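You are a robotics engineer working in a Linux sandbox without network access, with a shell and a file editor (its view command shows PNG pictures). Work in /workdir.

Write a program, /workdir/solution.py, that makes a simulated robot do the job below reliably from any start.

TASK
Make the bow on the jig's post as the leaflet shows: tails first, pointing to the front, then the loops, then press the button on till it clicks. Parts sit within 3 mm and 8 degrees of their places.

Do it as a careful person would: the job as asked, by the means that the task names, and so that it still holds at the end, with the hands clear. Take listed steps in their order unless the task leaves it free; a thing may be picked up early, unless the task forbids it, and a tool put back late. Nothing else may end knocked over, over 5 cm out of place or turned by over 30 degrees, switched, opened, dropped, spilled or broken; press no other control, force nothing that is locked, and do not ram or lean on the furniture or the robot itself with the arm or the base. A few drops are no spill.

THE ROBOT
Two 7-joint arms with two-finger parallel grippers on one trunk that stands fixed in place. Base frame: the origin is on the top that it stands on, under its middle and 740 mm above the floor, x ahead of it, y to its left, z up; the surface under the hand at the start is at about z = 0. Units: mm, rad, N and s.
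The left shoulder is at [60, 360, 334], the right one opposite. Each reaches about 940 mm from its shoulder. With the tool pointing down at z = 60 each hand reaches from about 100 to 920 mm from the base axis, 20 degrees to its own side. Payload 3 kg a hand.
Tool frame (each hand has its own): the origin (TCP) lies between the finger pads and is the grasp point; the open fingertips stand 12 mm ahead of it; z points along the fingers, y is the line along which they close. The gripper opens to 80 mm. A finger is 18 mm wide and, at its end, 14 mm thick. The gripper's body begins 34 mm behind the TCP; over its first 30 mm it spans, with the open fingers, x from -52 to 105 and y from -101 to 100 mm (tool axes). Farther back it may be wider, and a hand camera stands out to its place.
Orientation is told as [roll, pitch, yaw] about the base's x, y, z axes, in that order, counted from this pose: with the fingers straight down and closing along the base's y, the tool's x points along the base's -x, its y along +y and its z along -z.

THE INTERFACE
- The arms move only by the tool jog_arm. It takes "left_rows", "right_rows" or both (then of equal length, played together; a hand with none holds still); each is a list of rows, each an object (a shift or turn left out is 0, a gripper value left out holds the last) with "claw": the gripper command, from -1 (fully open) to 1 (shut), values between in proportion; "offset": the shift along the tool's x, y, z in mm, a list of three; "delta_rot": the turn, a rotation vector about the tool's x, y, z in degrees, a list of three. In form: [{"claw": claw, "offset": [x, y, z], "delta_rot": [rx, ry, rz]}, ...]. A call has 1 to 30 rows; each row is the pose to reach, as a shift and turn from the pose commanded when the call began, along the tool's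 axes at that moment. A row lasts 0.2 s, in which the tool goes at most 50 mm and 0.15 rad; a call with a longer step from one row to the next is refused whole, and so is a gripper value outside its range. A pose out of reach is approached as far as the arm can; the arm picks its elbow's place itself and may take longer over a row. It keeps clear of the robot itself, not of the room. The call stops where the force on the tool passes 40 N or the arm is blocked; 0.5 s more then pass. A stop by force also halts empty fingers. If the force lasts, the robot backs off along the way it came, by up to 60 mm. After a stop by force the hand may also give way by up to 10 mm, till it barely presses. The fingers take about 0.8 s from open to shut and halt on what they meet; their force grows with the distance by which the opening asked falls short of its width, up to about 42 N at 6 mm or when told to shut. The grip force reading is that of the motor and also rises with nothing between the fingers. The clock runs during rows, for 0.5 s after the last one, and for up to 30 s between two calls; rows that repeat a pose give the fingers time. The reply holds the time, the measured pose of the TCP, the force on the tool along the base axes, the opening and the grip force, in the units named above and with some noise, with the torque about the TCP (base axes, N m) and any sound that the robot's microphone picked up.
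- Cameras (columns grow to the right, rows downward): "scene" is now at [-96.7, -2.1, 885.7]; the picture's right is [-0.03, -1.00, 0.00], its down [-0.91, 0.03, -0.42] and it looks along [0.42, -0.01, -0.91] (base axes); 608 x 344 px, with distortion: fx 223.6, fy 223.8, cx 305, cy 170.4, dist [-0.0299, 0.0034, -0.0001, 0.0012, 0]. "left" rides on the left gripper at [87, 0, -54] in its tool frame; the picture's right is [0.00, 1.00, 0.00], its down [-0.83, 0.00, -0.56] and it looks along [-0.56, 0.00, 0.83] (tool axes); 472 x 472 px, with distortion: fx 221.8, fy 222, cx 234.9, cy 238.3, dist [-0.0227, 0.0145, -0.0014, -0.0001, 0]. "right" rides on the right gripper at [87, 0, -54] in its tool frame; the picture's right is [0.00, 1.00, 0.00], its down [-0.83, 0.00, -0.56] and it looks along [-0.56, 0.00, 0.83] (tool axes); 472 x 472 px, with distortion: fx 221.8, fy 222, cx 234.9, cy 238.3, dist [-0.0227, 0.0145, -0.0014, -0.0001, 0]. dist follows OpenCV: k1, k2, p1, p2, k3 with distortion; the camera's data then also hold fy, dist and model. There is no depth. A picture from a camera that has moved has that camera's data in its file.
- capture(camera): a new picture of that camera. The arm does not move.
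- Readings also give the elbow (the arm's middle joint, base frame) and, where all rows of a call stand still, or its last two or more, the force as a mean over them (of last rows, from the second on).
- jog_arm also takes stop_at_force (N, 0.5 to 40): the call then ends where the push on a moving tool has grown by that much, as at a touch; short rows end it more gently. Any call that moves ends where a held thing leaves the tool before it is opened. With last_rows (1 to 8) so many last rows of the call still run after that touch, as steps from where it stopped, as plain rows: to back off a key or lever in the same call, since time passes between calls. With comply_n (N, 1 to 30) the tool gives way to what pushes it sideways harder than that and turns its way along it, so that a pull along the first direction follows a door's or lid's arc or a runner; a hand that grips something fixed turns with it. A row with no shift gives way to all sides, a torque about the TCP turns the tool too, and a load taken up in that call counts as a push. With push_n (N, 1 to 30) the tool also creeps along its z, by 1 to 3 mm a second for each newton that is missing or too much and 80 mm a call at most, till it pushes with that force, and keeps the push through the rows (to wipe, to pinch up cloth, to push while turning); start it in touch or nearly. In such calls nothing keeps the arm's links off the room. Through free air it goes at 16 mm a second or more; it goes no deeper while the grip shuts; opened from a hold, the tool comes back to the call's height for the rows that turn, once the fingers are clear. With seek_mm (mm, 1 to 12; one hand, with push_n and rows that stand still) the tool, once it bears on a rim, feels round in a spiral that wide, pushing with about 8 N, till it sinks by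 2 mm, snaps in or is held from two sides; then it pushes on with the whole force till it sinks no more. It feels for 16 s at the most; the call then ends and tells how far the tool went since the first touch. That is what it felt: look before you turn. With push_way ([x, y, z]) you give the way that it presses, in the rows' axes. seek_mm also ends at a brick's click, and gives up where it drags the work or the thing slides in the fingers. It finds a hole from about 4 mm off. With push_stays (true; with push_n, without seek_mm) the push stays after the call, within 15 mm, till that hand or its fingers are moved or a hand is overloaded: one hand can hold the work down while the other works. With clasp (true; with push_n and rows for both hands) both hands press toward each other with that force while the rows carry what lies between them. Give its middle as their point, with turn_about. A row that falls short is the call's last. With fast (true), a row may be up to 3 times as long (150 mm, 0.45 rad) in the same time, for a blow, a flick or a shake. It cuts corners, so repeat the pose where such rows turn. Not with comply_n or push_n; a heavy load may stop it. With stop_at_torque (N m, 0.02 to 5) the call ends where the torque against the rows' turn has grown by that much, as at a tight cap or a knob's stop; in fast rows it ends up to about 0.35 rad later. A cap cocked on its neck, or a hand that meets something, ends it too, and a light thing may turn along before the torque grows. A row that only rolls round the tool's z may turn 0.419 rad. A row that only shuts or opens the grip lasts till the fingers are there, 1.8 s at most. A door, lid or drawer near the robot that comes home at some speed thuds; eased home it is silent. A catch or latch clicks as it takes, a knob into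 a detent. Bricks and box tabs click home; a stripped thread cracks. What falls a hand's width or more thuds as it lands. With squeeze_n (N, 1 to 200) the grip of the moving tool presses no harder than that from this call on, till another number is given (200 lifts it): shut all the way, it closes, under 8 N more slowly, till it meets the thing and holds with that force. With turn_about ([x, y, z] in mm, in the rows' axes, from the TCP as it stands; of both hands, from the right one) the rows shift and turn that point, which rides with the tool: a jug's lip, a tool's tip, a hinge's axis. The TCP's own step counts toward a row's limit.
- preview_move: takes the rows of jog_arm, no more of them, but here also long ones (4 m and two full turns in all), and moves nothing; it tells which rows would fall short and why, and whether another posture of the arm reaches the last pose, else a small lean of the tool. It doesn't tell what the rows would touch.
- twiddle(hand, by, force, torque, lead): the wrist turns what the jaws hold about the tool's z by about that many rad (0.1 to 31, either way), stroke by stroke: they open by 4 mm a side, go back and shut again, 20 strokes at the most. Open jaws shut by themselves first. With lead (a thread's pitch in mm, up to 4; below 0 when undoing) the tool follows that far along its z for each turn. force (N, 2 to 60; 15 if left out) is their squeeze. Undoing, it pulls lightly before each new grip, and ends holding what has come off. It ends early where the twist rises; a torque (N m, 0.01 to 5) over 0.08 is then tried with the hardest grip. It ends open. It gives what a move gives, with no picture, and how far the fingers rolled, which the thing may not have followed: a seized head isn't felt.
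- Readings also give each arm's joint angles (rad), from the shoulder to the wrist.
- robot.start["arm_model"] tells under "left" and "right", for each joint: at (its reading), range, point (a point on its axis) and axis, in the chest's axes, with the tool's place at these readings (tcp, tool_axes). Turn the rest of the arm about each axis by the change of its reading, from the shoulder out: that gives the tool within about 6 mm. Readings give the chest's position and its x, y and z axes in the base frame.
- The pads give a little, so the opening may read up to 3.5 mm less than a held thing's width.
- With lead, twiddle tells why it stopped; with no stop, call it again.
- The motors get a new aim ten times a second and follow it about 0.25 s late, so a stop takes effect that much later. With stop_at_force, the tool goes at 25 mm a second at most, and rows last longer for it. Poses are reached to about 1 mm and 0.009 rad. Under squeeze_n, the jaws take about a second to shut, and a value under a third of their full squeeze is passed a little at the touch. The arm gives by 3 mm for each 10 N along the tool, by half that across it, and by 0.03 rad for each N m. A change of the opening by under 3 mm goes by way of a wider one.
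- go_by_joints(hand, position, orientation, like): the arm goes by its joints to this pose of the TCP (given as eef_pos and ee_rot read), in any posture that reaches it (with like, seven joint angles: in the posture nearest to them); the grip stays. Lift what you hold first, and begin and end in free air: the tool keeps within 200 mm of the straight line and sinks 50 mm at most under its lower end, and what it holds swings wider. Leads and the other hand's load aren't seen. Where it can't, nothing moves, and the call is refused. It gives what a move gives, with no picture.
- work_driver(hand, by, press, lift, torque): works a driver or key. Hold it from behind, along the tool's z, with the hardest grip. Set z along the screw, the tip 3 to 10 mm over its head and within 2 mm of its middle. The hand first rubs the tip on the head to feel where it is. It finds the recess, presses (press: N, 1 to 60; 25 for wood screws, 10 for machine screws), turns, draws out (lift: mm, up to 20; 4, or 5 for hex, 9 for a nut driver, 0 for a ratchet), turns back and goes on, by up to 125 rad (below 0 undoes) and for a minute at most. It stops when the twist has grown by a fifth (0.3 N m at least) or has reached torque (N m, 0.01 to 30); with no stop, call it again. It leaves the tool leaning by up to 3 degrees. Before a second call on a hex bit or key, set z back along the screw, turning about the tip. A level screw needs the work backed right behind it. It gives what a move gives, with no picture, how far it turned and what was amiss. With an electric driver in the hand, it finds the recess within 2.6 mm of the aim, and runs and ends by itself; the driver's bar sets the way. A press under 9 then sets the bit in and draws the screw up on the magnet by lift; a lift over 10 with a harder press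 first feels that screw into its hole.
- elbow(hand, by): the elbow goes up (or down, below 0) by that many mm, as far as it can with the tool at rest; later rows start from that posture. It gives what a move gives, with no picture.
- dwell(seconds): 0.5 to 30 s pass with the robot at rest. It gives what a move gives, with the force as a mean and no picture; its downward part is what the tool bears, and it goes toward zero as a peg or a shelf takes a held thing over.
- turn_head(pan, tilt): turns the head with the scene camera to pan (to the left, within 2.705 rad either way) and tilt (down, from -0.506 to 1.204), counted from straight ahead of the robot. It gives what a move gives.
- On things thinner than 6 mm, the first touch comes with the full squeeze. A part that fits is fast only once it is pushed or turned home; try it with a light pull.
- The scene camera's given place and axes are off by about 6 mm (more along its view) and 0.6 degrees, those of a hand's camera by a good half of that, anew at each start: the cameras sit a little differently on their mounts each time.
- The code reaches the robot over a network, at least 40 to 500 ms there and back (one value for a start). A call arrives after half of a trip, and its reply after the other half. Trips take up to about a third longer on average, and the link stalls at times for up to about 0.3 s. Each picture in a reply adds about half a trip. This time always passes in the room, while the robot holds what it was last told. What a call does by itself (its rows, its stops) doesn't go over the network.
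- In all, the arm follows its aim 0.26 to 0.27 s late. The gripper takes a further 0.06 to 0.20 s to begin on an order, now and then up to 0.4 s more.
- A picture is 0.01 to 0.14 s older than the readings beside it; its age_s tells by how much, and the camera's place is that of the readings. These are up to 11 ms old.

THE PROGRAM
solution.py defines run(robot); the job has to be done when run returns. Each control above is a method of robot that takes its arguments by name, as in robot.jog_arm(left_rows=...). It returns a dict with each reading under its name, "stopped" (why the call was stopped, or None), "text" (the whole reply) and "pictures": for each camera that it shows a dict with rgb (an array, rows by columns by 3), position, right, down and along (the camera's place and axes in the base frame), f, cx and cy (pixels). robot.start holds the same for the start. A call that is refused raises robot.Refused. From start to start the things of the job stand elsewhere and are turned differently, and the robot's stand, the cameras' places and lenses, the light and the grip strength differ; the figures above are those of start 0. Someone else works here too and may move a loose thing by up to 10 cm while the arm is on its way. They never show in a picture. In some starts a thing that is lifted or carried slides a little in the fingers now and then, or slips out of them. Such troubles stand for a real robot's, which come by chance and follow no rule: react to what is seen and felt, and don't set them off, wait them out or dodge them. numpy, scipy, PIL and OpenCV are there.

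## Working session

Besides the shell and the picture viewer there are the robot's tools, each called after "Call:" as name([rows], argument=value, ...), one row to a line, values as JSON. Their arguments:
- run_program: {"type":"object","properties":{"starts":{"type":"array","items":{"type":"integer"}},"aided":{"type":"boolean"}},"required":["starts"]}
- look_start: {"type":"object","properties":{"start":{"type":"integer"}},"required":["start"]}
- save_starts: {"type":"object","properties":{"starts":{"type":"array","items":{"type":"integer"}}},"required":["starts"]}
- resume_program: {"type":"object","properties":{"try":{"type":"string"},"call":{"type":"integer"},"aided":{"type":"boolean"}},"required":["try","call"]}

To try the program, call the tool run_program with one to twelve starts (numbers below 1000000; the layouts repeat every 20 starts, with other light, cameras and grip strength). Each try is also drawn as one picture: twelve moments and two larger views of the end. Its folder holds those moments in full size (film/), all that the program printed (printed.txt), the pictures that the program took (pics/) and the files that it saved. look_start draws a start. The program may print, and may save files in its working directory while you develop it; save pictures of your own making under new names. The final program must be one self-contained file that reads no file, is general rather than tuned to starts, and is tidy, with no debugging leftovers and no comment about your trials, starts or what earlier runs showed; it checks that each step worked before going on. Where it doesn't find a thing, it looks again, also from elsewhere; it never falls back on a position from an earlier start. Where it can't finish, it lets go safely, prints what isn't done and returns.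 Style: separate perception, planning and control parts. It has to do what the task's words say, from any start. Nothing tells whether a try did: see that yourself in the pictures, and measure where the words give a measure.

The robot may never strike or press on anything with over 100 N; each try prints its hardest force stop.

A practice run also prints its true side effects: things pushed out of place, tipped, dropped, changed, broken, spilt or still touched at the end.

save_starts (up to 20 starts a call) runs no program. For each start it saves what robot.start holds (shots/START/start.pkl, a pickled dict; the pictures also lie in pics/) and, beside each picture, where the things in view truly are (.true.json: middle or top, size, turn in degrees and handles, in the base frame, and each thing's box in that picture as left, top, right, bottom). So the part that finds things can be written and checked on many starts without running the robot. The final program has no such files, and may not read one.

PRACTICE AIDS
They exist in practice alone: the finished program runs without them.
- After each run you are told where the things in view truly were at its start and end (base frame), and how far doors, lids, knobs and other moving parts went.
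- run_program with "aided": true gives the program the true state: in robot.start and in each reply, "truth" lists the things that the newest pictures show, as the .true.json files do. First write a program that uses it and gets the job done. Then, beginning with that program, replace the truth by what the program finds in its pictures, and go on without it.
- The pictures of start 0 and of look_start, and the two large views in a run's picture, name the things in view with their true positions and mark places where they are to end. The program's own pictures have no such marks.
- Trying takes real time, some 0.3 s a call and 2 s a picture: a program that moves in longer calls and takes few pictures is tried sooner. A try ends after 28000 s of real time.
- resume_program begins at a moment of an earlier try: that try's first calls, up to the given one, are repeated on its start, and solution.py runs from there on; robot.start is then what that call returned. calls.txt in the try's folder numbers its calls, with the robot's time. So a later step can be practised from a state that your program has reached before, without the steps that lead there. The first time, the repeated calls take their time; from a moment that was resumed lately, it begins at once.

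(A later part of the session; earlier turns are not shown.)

```bash
cd /workdir/dev/src; wc -l *.py; cat a_model.py
```

```text
  358 a_model.py
  431 b_perception.py
  415 c_plan.py
  185 d_control.py
  163 e_task0.py
 1552 total
"""Make the layered bow: stack its ribbon parts on the jig's post and press the button on.

The file has five parts: models of the things and the hand, perception, planning, control,
and the task that ties them together. Lengths are in mm and angles in degrees; a heading is
counted from the base's x towards its y.
"""
import heapq
import itertools
import math
from dataclasses import dataclass, replace
from functools import cached_property, lru_cache

import cv2
import numpy as np
from scipy.optimize import least_squares, minimize
from scipy.spatial.transform import Rotation

# ======================================================================================
# Models
# ======================================================================================

SIDES = {"left": 1, "right": -1}
SHOULDERS = {"left": np.array([60.0, 360.0, 334.0]), "right": np.array([60.0, -360.0, 334.0])}
FINGERS_DOWN = np.diag([-1.0, 1.0, -1.0])

OPEN = 80.0             # widest opening of the fingers
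RED, GREEN, WHITE, TAN, BARE = range(5)
HUB_RADIUS, HUB_HEIGHT = 11.0, 12.0
POST_RADIUS, POST_SHOULDER, POST_TOP = 4.0, 77.0, 91.0


def wrap(angle, period=360.0):
    """The equivalent angle nearest to zero."""
    return (angle + period / 2) % period - period / 2


def heading_of(vector):
    return math.degrees(math.atan2(vector[1], vector[0]))


def about_z(angle):
    c, s = math.cos(math.radians(angle)), math.sin(math.radians(angle))
    return np.array([[c, -s, 0.0], [s, c, 0.0], [0.0, 0.0, 1.0]])


def about_x(angle):
    c, s = math.cos(math.radians(angle)), math.sin(math.radians(angle))
    return np.array([[1.0, 0.0, 0.0], [0.0, c, -s], [0.0, s, c]])


def about_y(angle):
    c, s = math.cos(math.radians(angle)), math.sin(math.radians(angle))
    return np.array([[c, 0.0, s], [0.0, 1.0, 0.0], [-s, 0.0, c]])


def unit(vector):
    return vector / np.linalg.norm(vector)


def at_height(point, z):
    return np.array([point[0], point[1], z], float)


def grid(*axes):
    """All combinations of the given coordinates, one to a row."""
    return np.stack(np.meshgrid(*axes, indexing="ij"), -1).reshape(-1, len(axes)).astype(float)


def span(low, high, step):
    """Evenly spread values from low to high, at most a step apart."""
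    return np.linspace(low, high, max(2, math.ceil(abs(high - low) / step) + 1))


def flat_distance(points, centre):
    return np.hypot(points[..., 0] - centre[0], points[..., 1] - centre[1])


def banded_print(along, across):
    """The ink at each place on a ribbon: along it from the hub's axis, and across it as if unpinched."""
    return np.where(np.abs(across) < 11, GREEN, RED)


def snowflake_print(along, across):
    red = np.abs(across) > 23.6
    for x, y, turn in ((20, 0, 6), (48.5, -25.5, 30), (48.5, 25.5, 30), (79, 0, 47)):
        radius, bearing = np.hypot(along - x, across - y), np.degrees(np.arctan2(across - y, along - x)) - turn
        feathered = (np.abs(wrap(bearing, 90)) < 22.5) & (radius > 8)
        red |= (radius < 15.5) & (radius * np.abs(np.radians(wrap(bearing, 45))) < np.where(feathered, 2, 0.9))
    return np.where(red, RED, TAN)


def striped_print(along, across):
    stripe = np.searchsorted([17, 24.5, 42], (along + 0.93 * across - 5.25) % 61.5)
    return np.where((stripe % 2 == 0) | (np.abs(across) > 24), RED, WHITE)


def dotted_print(along, across):
    dots = ((20, 0), (33.3, 15), (48, 0), (62, 15), (77.8, 0))
    red = np.any([np.hypot((along - x) / 6.8, (np.abs(across) - y) / 8) < 1 for x, y in dots], axis=0)
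    return np.where(red, RED, GREEN)


def lime_print(along, across):
    stripe = np.searchsorted([15.25, 24, 33, 41.75], along + 0.73 * across)
    return np.where(np.abs(across) > 18, RED, np.array([WHITE, GREEN, RED, GREEN, WHITE])[stripe])


@dataclass(frozen=True)
class Kind:
    """One part of the kit: its place in the bow as the leaflet shows it, its shape and its looks."""

    name: str
    heading: float      # in the finished bow, from the jig's own
    seat: float         # height of its underside in the finished bow
    bands: tuple        # directions in which ribbon leaves the hub, from the part's heading
    reach: float        # length of a band from the hub's axis
    half_width: float
    knee: float         # distance at which a band has its full width
    crest: float        # distance at which a band has its full height
    height: float
    hub_ink: int
    least_likeness: float   # below this correlation with its pattern, a thing is not this part
    printed: object = None
    arch: tuple = ()    # height of a band's face at the STATIONS of its length
    notch: float = 0.0
    STATIONS = (0, 0.3, 0.65, 0.78, 0.87, 0.95, 1)

    @property
    def period(self):
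        """The turn after which the part looks the same."""
        return 180.0 if self.bands == (0, 180) else 360.0

    def band_half_width(self, along):
        return np.interp(along, [HUB_RADIUS, self.knee], [4.5, self.half_width])

    def band_top(self, along):
        return np.interp(along, [HUB_RADIUS, self.crest], [7.0, self.height])

    def band_face(self, along):
        return np.interp((along - HUB_RADIUS) / (self.reach - HUB_RADIUS), self.STATIONS, self.arch)


LOOP_ARCH = (6, 16.5, 26.2, 27.5, 26.7, 24, 18)
TAILS = Kind("tails", 0, 19, (152, 208), 125, 25, 60, 40, 8, RED, 0.78, banded_print,
             (6.5, 6.5, 5.6, 4.5, 3, 2, 1.5), 13)
SNOWFLAKE = Kind("snowflake loops", -60, 31, (0, 180), 100, 25, 56, 76, 30, TAN, 0.44, snowflake_print, LOOP_ARCH)
STRIPED = Kind("striped loops", 60, 43, (0, 180), 100, 25, 56, 76, 30, RED, 0.64, striped_print, LOOP_ARCH)
DOTTED = Kind("dotted loops", 0, 55, (0, 180), 90, 25, 50, 68, 30, GREEN, 0.6, dotted_print, LOOP_ARCH)
LIME = Kind("lime loops", 90, 67, (0, 180), 55, 19, 31, 39, 40, GREEN, 0.56, lime_print, (6, 22, 36, 37, 36, 34, 26))
BUTTON = Kind("button", 90, 79.5, (), 12.5, 12.5, 12.5, 12.5, 33, RED, 0.6)
RECIPE = (TAILS, SNOWFLAKE, STRIPED, DOTTED, LIME, BUTTON)


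@dataclass(frozen=True, eq=False)
class Part:
    """A part as it lies; base is the middle of its hub's underside, and tilt is about x, then y."""

    kind: Kind
    base: np.ndarray
    heading: float
    tilt: tuple = (0.0, 0.0)

    @cached_property
    def axes(self):
        return about_y(self.tilt[1]) @ about_x(self.tilt[0]) @ about_z(self.heading)

    @property
    def on_table(self):
        return self.base[2] == 0 and not any(self.tilt)

    def to_world(self, local):
        return local @ self.axes.T + self.base

    def bands_top(self, points, margin, profile=Kind.band_top):
        """Height of the ribbon under each point, the ribbon being widened by the margin."""
        kind, top = self.kind, np.full(points.shape[:-1], -np.inf)
        floor = self.base[2] - (points - self.base)[..., :2] @ self.axes[:2, 2] / self.axes[2, 2]
        for band in kind.bands:
            local = (points - self.base) @ about_z(self.heading + band)
            along, across = local[..., 0], np.abs(local[..., 1])
            inside = ((along > HUB_RADIUS - 1) & (along < kind.reach + margin)
                      & (across < kind.band_half_width(along) + 1.1 * margin))
            top = np.where(inside, floor + profile(kind, along + margin), top)
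        return top

    def top(self, points, margin):
        hub_top = self.base[2] + (HUB_HEIGHT if self.kind.bands else self.kind.height)
        on_hub = flat_distance(points, self.base) < HUB_RADIUS + 1.5 + margin
        return np.maximum(self.bands_top(points, margin), np.where(on_hub, hub_top, -np.inf))

    def solids(self):
        """The part as convex solids, each given by its corners."""
        kind = self.kind
        rim = np.array([about_z(turn) @ (HUB_RADIUS + 1, 0, 0) for turn in range(0, 360, 30)])
        solids = [np.vstack([rim, rim + (0, 0, HUB_HEIGHT if kind.bands else kind.height)])]
        stations = np.array([HUB_RADIUS, kind.knee, kind.crest, kind.reach])
        for band in kind.bands:
            corners = [(along, side * kind.band_half_width(along), level * kind.band_top(along))
                       for along, side, level in itertools.product(stations, (-1, 1), (0, 1))]
            solids.append(np.array(corners) @ about_z(band).T)
        return [self.to_world(solid) for solid in solids]

    def underside(self):
        points = [grid([-9, 0, 9], [-9, 0, 9], [0])]
        for band in self.kind.bands:
            strip = grid(span(20, self.kind.reach, 10), span(-1, 1, 0.4), [0])
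            strip[:, 1] *= self.kind.band_half_width(strip[:, 0])
            points.append(strip @ about_z(band).T)
        return self.to_world(np.vstack(points))


@dataclass(frozen=True, eq=False)
class Column:
    """An upright cylinder: the post, an arm's base or the head's mast."""

    centre: np.ndarray
    radius: float
    height: float

    def top(self, points, margin):
        inside = flat_distance(points, self.centre) < self.radius + margin
        return np.where(inside, self.height, -np.inf)


@dataclass(frozen=True, eq=False)
class Board:
    """The jig's board, placed by the foot of its post; a tab at each side screws it down."""

    centre: np.ndarray
    heading: float
    FRONT, BACK, HALF_WIDTH, HEIGHT = -125.0, 90.0, 130.0, 18.0
    TAB_LENGTH, TAB_HALF_WIDTH, TAB_HEIGHT = 24.0, 12.0, 6.0

    def to_world(self, local):
        return local @ about_z(self.heading).T + self.centre

    def solids(self):
        return [self.to_world(grid([self.FRONT, self.BACK], [-self.HALF_WIDTH, self.HALF_WIDTH], [0, self.HEIGHT]))]

    def top(self, points, margin):
        local = (points - self.centre) @ about_z(self.heading)
        back, beside = local[..., 0], np.abs(local[..., 1]) - self.HALF_WIDTH - margin
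        on_board = (back > self.FRONT - margin) & (back < self.BACK + margin) & (beside < 0)
        on_tab = (np.abs(back) < self.TAB_HALF_WIDTH + margin) & (beside < self.TAB_LENGTH)
        return np.select([on_board, on_tab], [self.HEIGHT, self.TAB_HEIGHT], -np.inf)


@dataclass(frozen=True, eq=False)
class Leaflet:
    """The leaflet leans back from its foot, towards its heading."""

    foot: np.ndarray
    heading: float
    HALF_WIDTH, HEIGHT, DEPTH, RISE = 210.0, 265.0, 195.0, math.tan(math.radians(60))

    def to_world(self, local):
        return local @ about_z(self.heading).T + self.foot

    def solids(self):
        section = ((0, 0), (self.HEIGHT / self.RISE, self.HEIGHT), (self.DEPTH, 0))
        return [self.to_world(np.array([(x, side * self.HALF_WIDTH, z) for x, z in section for side in (-1, 1)]))]

    def top(self, points, margin):
        local = (points - self.foot) @ about_z(self.heading)
        back = local[..., 0] + margin
        inside = ((back > 0) & (back < self.DEPTH + 2 * margin)
                  & (np.abs(local[..., 1]) < self.HALF_WIDTH + margin))
        return np.where(inside, np.minimum(4 + back * self.RISE, self.HEIGHT), -np.inf)


@dataclass(frozen=True, eq=False)
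class Pose:
    """A hand's pose. The hand's body leans towards the yaw, which is not wrapped."""

    tcp: np.ndarray
    yaw: float
    lean: float
    roll: float = 0.0

    @staticmethod
    def from_axes(tcp, axes):
        roll, lean, yaw = Rotation.from_matrix(axes @ FINGERS_DOWN).as_euler("xyz", degrees=True)
        return Pose(tcp, yaw, lean, roll)

    @staticmethod
    def putting(tool_point, place, yaw, lean):
        """The pose in which a point given in the tool's frame lies at that place."""
        return Pose(place - Pose(place, yaw, lean).axes @ tool_point, yaw, lean)

    @cached_property
    def axes(self):
        return about_z(self.yaw) @ about_y(self.lean) @ about_x(self.roll) @ FINGERS_DOWN

    @property
    def wrist(self):
        return self.to_world(np.array([0.0, 0.0, -207.0]))

    def to_world(self, local):
        return local @ self.axes.T + self.tcp

    def to_tool(self, points):
        return (points - self.tcp) @ self.axes

    def shifted(self, x=0.0, y=0.0, z=0.0):
        return replace(self, tcp=self.tcp + (x, y, z))

    def towards(self, other, share):
        return Pose(self.tcp + share * (other.tcp - self.tcp),
                    self.yaw + share * (other.yaw - self.yaw),
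                    self.lean + share * (other.lean - self.lean),
                    self.roll + share * (other.roll - self.roll))


def hand_blocks(opening):
    """The hand as boxes in the tool's frame, each as its ranges of x, y and z."""
    blocks = [((-18, 18), (-96, 96), (-42, -34)), ((-22, 22), (-102, 102), (-62, -42)),
              ((-28, 28), (-102, 102), (-112, -62)), ((-52, -27), (-17, 17), (-83, -46)),
              ((82, 108), (-20, 20), (-84, -50)), ((100, 113), (-20, 20), (-78, -62)),
              ((30, 82), (-10, 10), (-98, -72)), ((-28, 28), (-104, 104), (-160, -112)),
              ((-52, 52), (-52, 52), (-285, -112))]
    for side in (-1, 1):
        blocks += [((-9, 9), (side * opening / 2, side * (opening / 2 + 14)), (-6, 12)),
                   ((-10, 10), (side * (opening / 2 + 3), side * (opening / 2 + 21)), (-18, -6)),
                   ((-11, 11), (side * (opening / 2 + 10), side * (opening / 2 + 27)), (-34, -18))]
    return blocks


@lru_cache(maxsize=None)
def hand_points(opening, step):
    """Points on the hand's surface; they lie farther apart far from the fingers."""
    clouds = []
    for block in hand_blocks(opening):
        spacing = step * (0.6 if block[2][0] > -35 else 1 if block[2][1] > -60 else 2.5)
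        cloud = grid(*(span(low, high, spacing) for low, high in block))
        clouds.append(cloud[((cloud == cloud.min(0)) | (cloud == cloud.max(0))).any(1)])
    return np.vstack(clouds)


class World:
    """What is known of the things on the table."""

    def __init__(self):
        self.board = self.leaflet = self.post = None
        self.loose = {}
        self.stacked = {}

    def seated(self, kind, turn=0.0, lift=0.0):
        """A part of that kind in its place on the post, or so much turned from it and above it."""
        return Part(kind, at_height(self.post.centre, kind.seat + lift), self.board.heading + kind.heading + turn)

    def turn_needed(self, part):
        return wrap(self.seated(part.kind).heading - part.heading, part.kind.period)

    def others(self, kind):
        parts = [*self.loose.values(), *self.stacked.values()]
        return [part for part in parts if part.kind is not kind]
```

```bash
cd /workdir/dev/src; cat b_perception.py
```

```text
# ======================================================================================
# Perception
# ======================================================================================

CAMERA_MOUNT = np.array([86.6, 0.0, -53.6])
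PAD_OUTLINE = np.array([(10, 1, 9.4), (10, 8.35, 9.4), (10, 8.35, -4.7), (-8.5, 8.35, -4.7), (-8.5, 1, -4.7)])


def climb(score, start, steps, halvings=5):
    """Walk uphill along the parameters, with ever shorter steps; returns the top and its score.

    The score function takes many sets of parameters at once, one to a row.
    """
    steps = np.diag(np.array(steps, float))
    steps = steps[steps.any(1)]
    singles = np.vstack([steps, -steps])
    moves = np.vstack([0 * singles[:1], singles, *(a + b for a, b in itertools.combinations(singles, 2))])
    best = np.array(start, float)
    for scale in 0.5 ** np.arange(halvings):
        for _ in range(15):
            scores = score(best + scale * moves)
            best = best + scale * moves[np.argmax(scores)]
            if scores.max() <= scores[0]:
                break
    return best, scores.max()


def ramp(values, low, high):
    return np.clip((values - low) / (high - low), 0, 1)


def blurred(image, sigma):
    return cv2.GaussianBlur(image, (0, 0), sigma)


def sample(image, pixels):
    """The image's values at those pixels; zero outside of it."""
    flat = pixels.reshape(-1, 2).astype(np.float32)
    padded = np.vstack([flat, np.zeros((1024 - len(flat) % 1024, 2), np.float32)]).reshape(-1, 1024, 2)
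    values = cv2.remap(image, padded, None, cv2.INTER_LINEAR, borderMode=cv2.BORDER_CONSTANT, borderValue=0)
    return values.reshape(-1, *image.shape[2:])[:len(flat)].reshape(*pixels.shape[:-1], *image.shape[2:])


def placed(points, poses):
    """The points as they lie in each pose: x, y, z, a heading and perhaps the tilts about x and y."""
    turns = Rotation.from_euler("zxy"[:poses.shape[1] - 3], poses[:, 3:], degrees=True).inv().as_matrix()
    return (points.reshape(-1, 3) @ turns + poses[:, None, :3]).reshape(len(poses), *points.shape)


@dataclass
class Camera:
    """What is learnt about a camera: its place on the hand, and how the bare table looks to it."""

    mount: np.ndarray
    wood: np.ndarray = None


class View:
    """A picture with the camera that took it; a hand's camera is placed from the hand's pose."""

    def __init__(self, picture, camera, tcp=None, tool=None, opening=OPEN):
        self.camera, self.tcp, self.tool, self.opening = camera, tcp, tool, opening
        self.given_position = np.array(picture["position"], float)
        self.axes = Rotation.from_matrix(np.column_stack([picture[name] for name in ("right", "down", "along")])).as_matrix()
        self.lens = np.array([[picture["f"], 0, picture["cx"]], [0, picture["fy"], picture["cy"]], [0, 0, 1]])
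        rgb = np.asarray(picture["rgb"], np.uint8)
        maps = cv2.initUndistortRectifyMap(self.lens, np.array(picture["dist"], float), None, self.lens,
                                           rgb.shape[1::-1], cv2.CV_32FC1)
        self.rgb = cv2.remap(rgb, *maps, cv2.INTER_CUBIC, borderMode=cv2.BORDER_REPLICATE).astype(np.float32) + 4

    @property
    def position(self):
        return self.given_position if self.tcp is None else self.tcp + self.tool @ self.camera.mount

    def project(self, points):
        matrix = self.lens @ self.axes.T
        x, y, depth = matrix @ points.reshape(-1, 3).T - (matrix @ self.position)[:, None]
        pixels = np.clip(np.array([x, y]) / np.maximum(depth, 1e-3), -2000, 2000)
        return pixels.T.reshape(*points.shape[:-1], 2)

    def at(self, image, points):
        return sample(image, self.project(points))

    def mask(self, solids, margin=0):
        """The pixels covered by these convex solids, each given by its corners."""
        canvas = np.zeros(self.rgb.shape[:2], np.float32)
        for solid in solids:
            if ((solid - self.position) @ self.axes[:, 2]).max() > 0:
                hull = cv2.convexHull(np.round(16 * self.project(solid)).astype(np.int32))
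                cv2.fillConvexPoly(canvas, hull, 1.0, cv2.LINE_8, 4)
        return cv2.dilate(canvas, np.ones((2 * margin + 1, 2 * margin + 1)))

    @cached_property
    def open_sight(self):
        """1 where the camera's own hand is not in the way."""
        blocks = [] if self.tcp is None else [block for block in hand_blocks(self.opening) if block[2][1] > -43]
        return 1 - self.mask([grid(*block) @ self.tool.T + self.tcp for block in blocks], margin=2)

    @cached_property
    def brightness(self):
        return np.log(self.rgb.mean(2))

    @cached_property
    def chroma(self):
        """Rosiness and paleness: logarithms of colour ratios, much the same in light and in shade."""
        red, green, blue = np.log(blurred(self.rgb, 0.7)).transpose(2, 0, 1)
        return np.dstack([red - green + 0.45 * (blue - green), blue - green])

    @cached_property
    def inks(self):
        """How much of each pixel is red, green, white and tan; the bare table is none of them."""
        rosy, pale = (self.chroma - self.camera.wood).transpose(2, 0, 1)
        red = ramp(rosy, 0.12, 0.7)
        green = (1 - red) * np.maximum(ramp(-pale, 0.08, 0.22), ramp(-rosy, 0.05, 0.2))
        white = (1 - red - green) * ramp(pale, 0.08, 0.16)
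        tan = (1 - red - green - white) * ramp(rosy, 0.02, 0.05)
        return np.dstack([red, green, white, tan]).astype(np.float32)


def edge_contrast(view, image, edges, gap):
    """Rise of the image across the edges, from their right to their left as the camera sees them."""
    pixels = view.project(edges)
    along = np.gradient(pixels, axis=-2)
    across = gap * along[..., ::-1] * (1, -1) / (np.linalg.norm(along, axis=-1, keepdims=True) + 1e-9)
    return sample(image, pixels + across) - sample(image, pixels - across)


def edges_between(corners, count=8, trim=0.15):
    """Points along each side of the open polygon, short of its corners."""
    corners, shares = np.asarray(corners, float), np.linspace(trim, 1 - trim, count)[:, None]
    return corners[..., :-1, None, :] + shares * np.diff(corners, axis=-2)[..., None, :]


def find_mount(views):
    """Where the camera truly sits on its hand, from the outlines of the dark finger pads."""
    def contrast(shifts, images, gap):
        total = 0
        for view, image in zip(views, images):
            pad = edges_between(PAD_OUTLINE + (0, view.opening / 2, 0))
            pads = np.vstack([pad, (pad * (1, -1, 1))[:, ::-1]]) - (shifts @ camera_axes.T)[:, None, None]
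            rises = edge_contrast(view, image, pads @ view.tool.T + view.tcp, gap)
            total = total + np.tanh(rises / 1.5).mean((1, 2))
        return total

    camera_axes = views[0].tool.T @ views[0].axes
    soft, sharp = ([blurred(view.brightness, sigma) for view in views] for sigma in (1.5, 0.8))
    shifts = grid(span(-11, 11, 1), span(-11, 11, 1), span(-22, 22, 2))
    shift = shifts[np.argmax(contrast(shifts, soft, 2.2))]
    shift, _ = climb(lambda shifts: contrast(shifts, sharp, 1.2), shift, (0.4, 0.4, 0.8))
    return views[0].camera.mount + camera_axes @ shift


def find_wood(view):
    """The chroma of the bare table: the commonest of the yellowish colours in the picture."""
    colours = view.chroma[(view.open_sight > 0) & (view.chroma[..., 1] < -0.15)]
    wood = np.median(colours, axis=0)
    for _ in range(3):
        wood = np.median(colours[np.argsort(np.linalg.norm((colours - wood) * (3, 1), axis=1))[:len(colours) // 2]], axis=0)
    return wood


def rectangle_edges(front, back, half_width, z, count):
    """Points round a level rectangle, anticlockwise as seen from above."""
    return edges_between([(front, half_width, z), (front, -half_width, z), (back, -half_width, z),
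                          (back, half_width, z), (front, half_width, z)], count, 0.08)


def seen_contrast(view, image, edges, gap):
    return edge_contrast(view, image, edges, gap) * (view.at(view.open_sight, edges) > 0.99)


def find_board(views):
    """The dark board on the bright table, roughly; None unless it also shows its green plate."""
    edges = rectangle_edges(Board.FRONT, Board.BACK, Board.HALF_WIDTH, Board.HEIGHT / 2, 8)
    gaps = [12 * view.lens[0, 0] / view.position[2] for view in views]
    images = [-blurred(view.brightness, gap / 2) for view, gap in zip(views, gaps)]

    def contrast(poses):
        rises = np.max([seen_contrast(view, image, placed(edges, poses), gap)
                        for view, image, gap in zip(views, images, gaps)], axis=0)
        sides = np.tanh(rises / 0.4).mean(2)
        return (sides.mean(1) + sides.min(1)) / 2

    poses = grid(span(150, 750, 12), span(-600, 600, 12), [0], [-12, 0, 12])
    pose, score = climb(contrast, poses[np.argmax(contrast(poses))], (4, 4, 0, 2), 3)
    board = Board(pose[:3], pose[3])
    plate, beside = (board.to_world(grid(span(-30, 10, 5), ys, [Board.HEIGHT])) for ys in ([-8, 0, 8], [-60, 60]))
    greener = max(np.median(view.at(view.chroma[..., 0], beside)) - np.median(view.at(view.chroma[..., 0], plate))
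                  for view in views)
    return board if score > 0.4 and greener > 0.15 else None


def fit_board(views, board, leeway):
    """The board's exact place, from the outline of the green plate round the post; or None."""
    edges = rectangle_edges(-35, 35, 15, Board.HEIGHT + 0.5, 12)

    def contrast(poses, gap):
        return sum(seen_contrast(view, blurred(view.inks[..., GREEN], gap / 2), placed(edges, poses), gap).mean((1, 2))
                   for view in views) / len(views)

    poses = (*board.centre, board.heading) + grid(span(-leeway, leeway, 2), span(-leeway, leeway, 2), [0], [0])
    pose, score = climb(lambda poses: contrast(poses, 2), poses[np.argmax(contrast(poses, 3))], (1, 1, 0, 1), 4)
    return Board(pose[:3], pose[3]) if score > 0.25 else None


def fit_post(views, board):
    """The post's axis, from its two flanks in close views from different sides; or None."""
    heights = np.r_[span(50, POST_SHOULDER - 2, 2), span(POST_SHOULDER + 3, POST_TOP - 5, 2)]
    radii = np.where(heights < POST_SHOULDER, POST_RADIUS, POST_RADIUS - 1)[:, None]
    axis = grid([0], [0], heights)
    images = [blurred(view.brightness, 0.8) for view in views]

    def contrast(poses):
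        total = 0
        for view, image in zip(views, images):
            right = radii * unit(np.cross(board.centre - view.position, (0, 0, 1)))
            flanks = placed(np.array([axis + right, (axis - right)[::-1]]), poses)
            total = total + np.tanh(seen_contrast(view, image, flanks, 1.5) / 0.3).mean((1, 2))
        return total / len(views)

    poses = (*board.centre, 0) + grid(span(-4, 4, 0.5), span(-4, 4, 0.5), [0], [0])
    pose, score = climb(contrast, poses[np.argmax(contrast(poses))], (0.3, 0.3, 0, 0), 3)
    return pose[:3] if score > 0.5 else None


def find_leaflet(views, board):
    """The white leaflet behind the board, from the lower part of its outline; or None."""
    half, slope = Leaflet.HALF_WIDTH, np.array([1 / Leaflet.RISE, 0, 1])
    edges = edges_between([(0, half, 0) + 70 * slope, (0, half, 0), (0, 0, 0), (0, -half, 0), (0, -half, 0) + 70 * slope], 14, 0.05)

    def contrast(poses, gap):
        rises = [seen_contrast(view, blurred(view.inks[..., WHITE], gap / 2), placed(edges, poses), gap) for view in views]
        return np.max(rises, axis=0).mean(2) @ (0.15, 0.35, 0.35, 0.15)

    poses = (*board.centre, board.heading) + grid(span(90, 330, 8), span(-300, 300, 12), [0], span(-20, 20, 4))
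    pose, score = climb(lambda poses: contrast(poses, 3), poses[np.argmax(contrast(poses, 7))], (4, 6, 0, 1.5), 4)
    return Leaflet(pose[:3], pose[3]) if score > 0.45 else None


@dataclass(frozen=True, eq=False)
class Pattern:
    """Points spread in no order over a part's face, each with its ink and standing for that area."""

    points: np.ndarray
    inks: np.ndarray
    area: float

    def only(self, chosen):
        return Pattern(self.points[chosen], self.inks[chosen], self.area)

    def thinned(self, count):
        return Pattern(self.points[:count], self.inks[:count], self.area * max(1, len(self.inks) / count))


def button_pattern():
    """A red ball on a red stem, with a ring round it that is not red."""
    ball = np.random.default_rng(0).normal(size=(500, 3))
    ball = BUTTON.reach * ball / np.linalg.norm(ball, axis=1, keepdims=True) + (0, 0, BUTTON.height - BUTTON.reach)
    stem = [about_z(turn) @ (10.5, 0, z) for turn in range(0, 360, 8) for z in (0.5, 3)]
    ring = [about_z(turn) @ (21, 0, 17) for turn in range(0, 360, 2)]
    return Pattern(np.vstack([ball, stem, ring]), np.repeat([RED, BARE], [len(ball) + len(stem), len(ring)]), 1.0)


def ribbon_pattern(kind, step=1.5):
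    """The print on the bands' upper faces, and the top of the hub round its eyelet."""
    along, aside = grid(np.arange(HUB_RADIUS + 1, kind.reach - 3, step), np.arange(-24.75, 25, step)).T
    share = aside / kind.band_half_width(along)
    inside = (np.abs(share) < 1) & (along < kind.reach - kind.notch * (1 - np.abs(share)))
    face = np.column_stack([along, aside, kind.band_face(along)])[inside]
    face_inks = kind.printed(along, share * kind.half_width)[inside]
    hub = grid(np.arange(-9.75, 10, step), np.arange(-9.75, 10, step), [HUB_HEIGHT])
    hub = hub[np.abs(flat_distance(hub, (0, 0)) - 9) < 1.5]
    return Pattern(np.vstack([*(face @ about_z(band).T for band in kind.bands), hub]),
                   np.r_[np.tile(face_inks, len(kind.bands)), np.full(len(hub), kind.hub_ink)], step ** 2)


@lru_cache(maxsize=None)
def pattern_of(kind):
    pattern = ribbon_pattern(kind) if kind.bands else button_pattern()
    return pattern.only(np.random.default_rng(0).permutation(len(pattern.inks)))


class Evidence:
    """What a view says for or against each ink at each pixel, with known things left out."""

    CHANCE = 0.35       # a pattern explains nothing where less than this share of it matches

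    def __init__(self, view, board=None):
        self.view, self.sight = view, view.open_sight.copy()
        self.gains = np.dstack([view.inks - self.CHANCE, -view.inks[..., RED]])
        if board is not None:
            # The board's own colour passes for tan or white.
            on_board = view.mask(board.solids(), margin=2)[..., None] > 0
            vivid = view.inks[..., [RED, GREEN]].sum(2, keepdims=True)
            self.gains[..., [WHITE, TAN]] = np.where(on_board, -self.CHANCE * vivid, self.gains[..., [WHITE, TAN]])

    def leave_out(self, *things):
        self.sight *= 1 - self.view.mask([solid for thing in things for solid in thing.solids()], margin=2)
        return self

    def facing(self, part):
        """The points of the part's pattern that its own ribbon does not hide from the camera."""
        pattern, distances = pattern_of(part.kind), span(5, 65, 6)
        points = part.to_world(pattern.points)
        rays = self.view.position - points
        along_rays = points[:, None] + distances[:, None] * (rays / np.linalg.norm(rays, axis=1, keepdims=True))[:, None]
        return pattern.only((along_rays[..., 2] - part.bands_top(along_rays, 0, Kind.band_face) > 0.12 * distances).all(1))

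    def scorer(self, pattern, blur):
        """A function that tells how much area the pattern explains in each pose; blur is in mm."""
        sigma = max(0.4, blur * self.view.lens[0, 0] / self.view.position[2])
        sets = [(blurred(self.gains[..., ink] * self.sight, sigma), pattern.points[pattern.inks == ink])
                for ink in np.unique(pattern.inks)]
        return lambda poses: pattern.area * sum((self.view.at(image, placed(points, poses)).sum(1)
                                                 for image, points in sets), np.zeros(len(poses)))


def pose_row(part):
    return np.r_[part.base, part.heading, part.tilt]


def part_at(kind, row):
    return Part(kind, row[:3], row[3], tuple(row[4:]) or (0.0, 0.0))


def fit_part(evidences, part, free=(1, 1, 0, 1, 0, 0), swing=0):
    """Change the free ones of the part's pose till it best explains the views; returns it and the area.

    All headings within the swing are tried first.
    """
    steps = np.multiply(free, [1, 1, 1] + 3 * [bool(part.kind.bands)])
    patterns = [evidence.facing(part) for evidence in evidences]
    poses = pose_row(part) + grid([0], [0], [0], span(-swing, swing, 2), [0], [0])
    for blur, count in ((2.5, 400), (0.6, 1600)):
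        scorers = [evidence.scorer(pattern.thinned(count), blur) for evidence, pattern in zip(evidences, patterns)]

        def explained(poses):
            return sum(scorer(poses) for scorer in scorers)

        pose, area = climb(explained, poses[np.argmax(explained(poses))], steps * blur, 3)
        poses = pose[None]
    return part_at(part.kind, pose), area


def likeness(evidences, part):
    """How the part's pattern correlates with what the views show there, and the share of it that is seen."""
    shown, printed = [], []
    for evidence in evidences:
        pattern = evidence.facing(part)
        pattern = pattern.only(evidence.view.at(evidence.sight, part.to_world(pattern.points)) > 0.99)
        shown.append(evidence.view.at(evidence.view.inks, part.to_world(pattern.points))[:, [RED, GREEN]])
        printed.append(pattern.inks[:, None] == (RED, GREEN))
    share = max(map(len, shown)) / len(pattern_of(part.kind).inks)
    if share < 0.02:
        return 0.0, 0.0
    shown, printed = ((np.vstack(inks) - np.vstack(inks).mean(0)).ravel() for inks in (shown, printed))
    return shown @ printed / (np.linalg.norm(shown) * np.linalg.norm(printed) + 1), share


def is_shown(evidences, part, least_share):
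    correlation, share = likeness(evidences, part)
    return correlation > part.kind.least_likeness and share > least_share


def hub_places(evidence, kind, places):
    """Those of the places where that kind's hub could lie: its ink is there, and red or green is near."""
    view, inks = evidence.view, np.maximum(evidence.gains, 0) * evidence.sight[..., None]
    pixel, tops = view.lens[0, 0] / view.position[2], places + (0, 0, HUB_HEIGHT)
    own = inks[..., kind.hub_ink] + inks[..., GREEN] * (kind.hub_ink == TAN)
    vivid = inks[..., RED] + inks[..., GREEN]
    return places[(view.at(blurred(own, 4 * pixel), tops) > 0.12) & (view.at(blurred(vivid, 8 * pixel), tops) > 0.03)]


def rough_poses(evidence, kind, places, count):
    """A few different poses, with the hub at one of the places, in which the part explains most."""
    places, scorer = hub_places(evidence, kind, places), evidence.scorer(pattern_of(kind).thinned(100), 4)
    if len(places):
        batches = [np.column_stack([places, np.full(len(places), heading)])
                   for heading in (np.arange(0, kind.period, 9) if kind.bands else [0])]
        poses, areas = np.vstack(batches), np.concatenate([scorer(batch) for batch in batches])
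        for _ in range(count):
            pose = poses[np.argmax(areas)]
            areas[(flat_distance(poses, pose) < 12) & (np.abs(wrap(poses[:, 3] - pose[3], kind.period)) < 20)] = -np.inf
            yield part_at(kind, pose)


def search_table(evidences, kind, board):
    """The place on the table where the part explains most, or None; and how much that is."""
    places = board.to_world(grid(span(-430, 400, 5), span(-720, 720, 5), [0]))
    places = places[board.top(places, 0) < 0]
    fits = [fit_part(evidences, part) for evidence in evidences for part in rough_poses(evidence, kind, places, 3)]
    return max(fits, key=lambda fit: fit[1], default=(None, 0.0))


def find_parts(views, world, wanted):
    """The wanted parts that lie flat on the table in these views, and other loose ones that are well seen.

    Each is looked for where it was, then everywhere; a pixel goes to the part that explains most.
    """
    evidences = [Evidence(view, world.board).leave_out(world.leaflet, *world.stacked.values()) for view in views]
    found, missing = {}, [kind for kind in wanted if kind not in world.loose]

    def explain(part):
        for evidence in evidences:
            evidence.leave_out(part)

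    def take(part):
        if part is not None and is_shown(evidences, part, 0.25 if part.kind in wanted else 0.6):
            found[part.kind] = part
            explain(part)
        return part is not None and part.kind in found

    for known in [world.loose[kind] for kind in RECIPE if kind in world.loose]:
        if known.kind not in wanted and (likeness(evidences, known)[1] < 0.6 or not known.on_table):
            explain(known)
        elif not known.on_table or not take(fit_part(evidences, known)[0]):
            missing.append(known.kind)
    for part, area in sorted((search_table(evidences, kind, world.board) for kind in missing), key=lambda fit: -fit[1]):
        if part is not None and fit_part(evidences, part)[1] < 0.9 * area:
            part, _ = search_table(evidences, part.kind, world.board)
        take(part)
    return found


def measure_part(view, part, free, swing=0, covers=(), leeway=7):
    """The pose of a part that should be about there, under those covers; None if the view doesn't show it."""
    evidences = [Evidence(view).leave_out(*covers)]
    seen, _ = fit_part(evidences, part, free, swing)
    return seen if np.linalg.norm(seen.base - part.base) < leeway and is_shown(evidences, seen, 0.2) else None
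```

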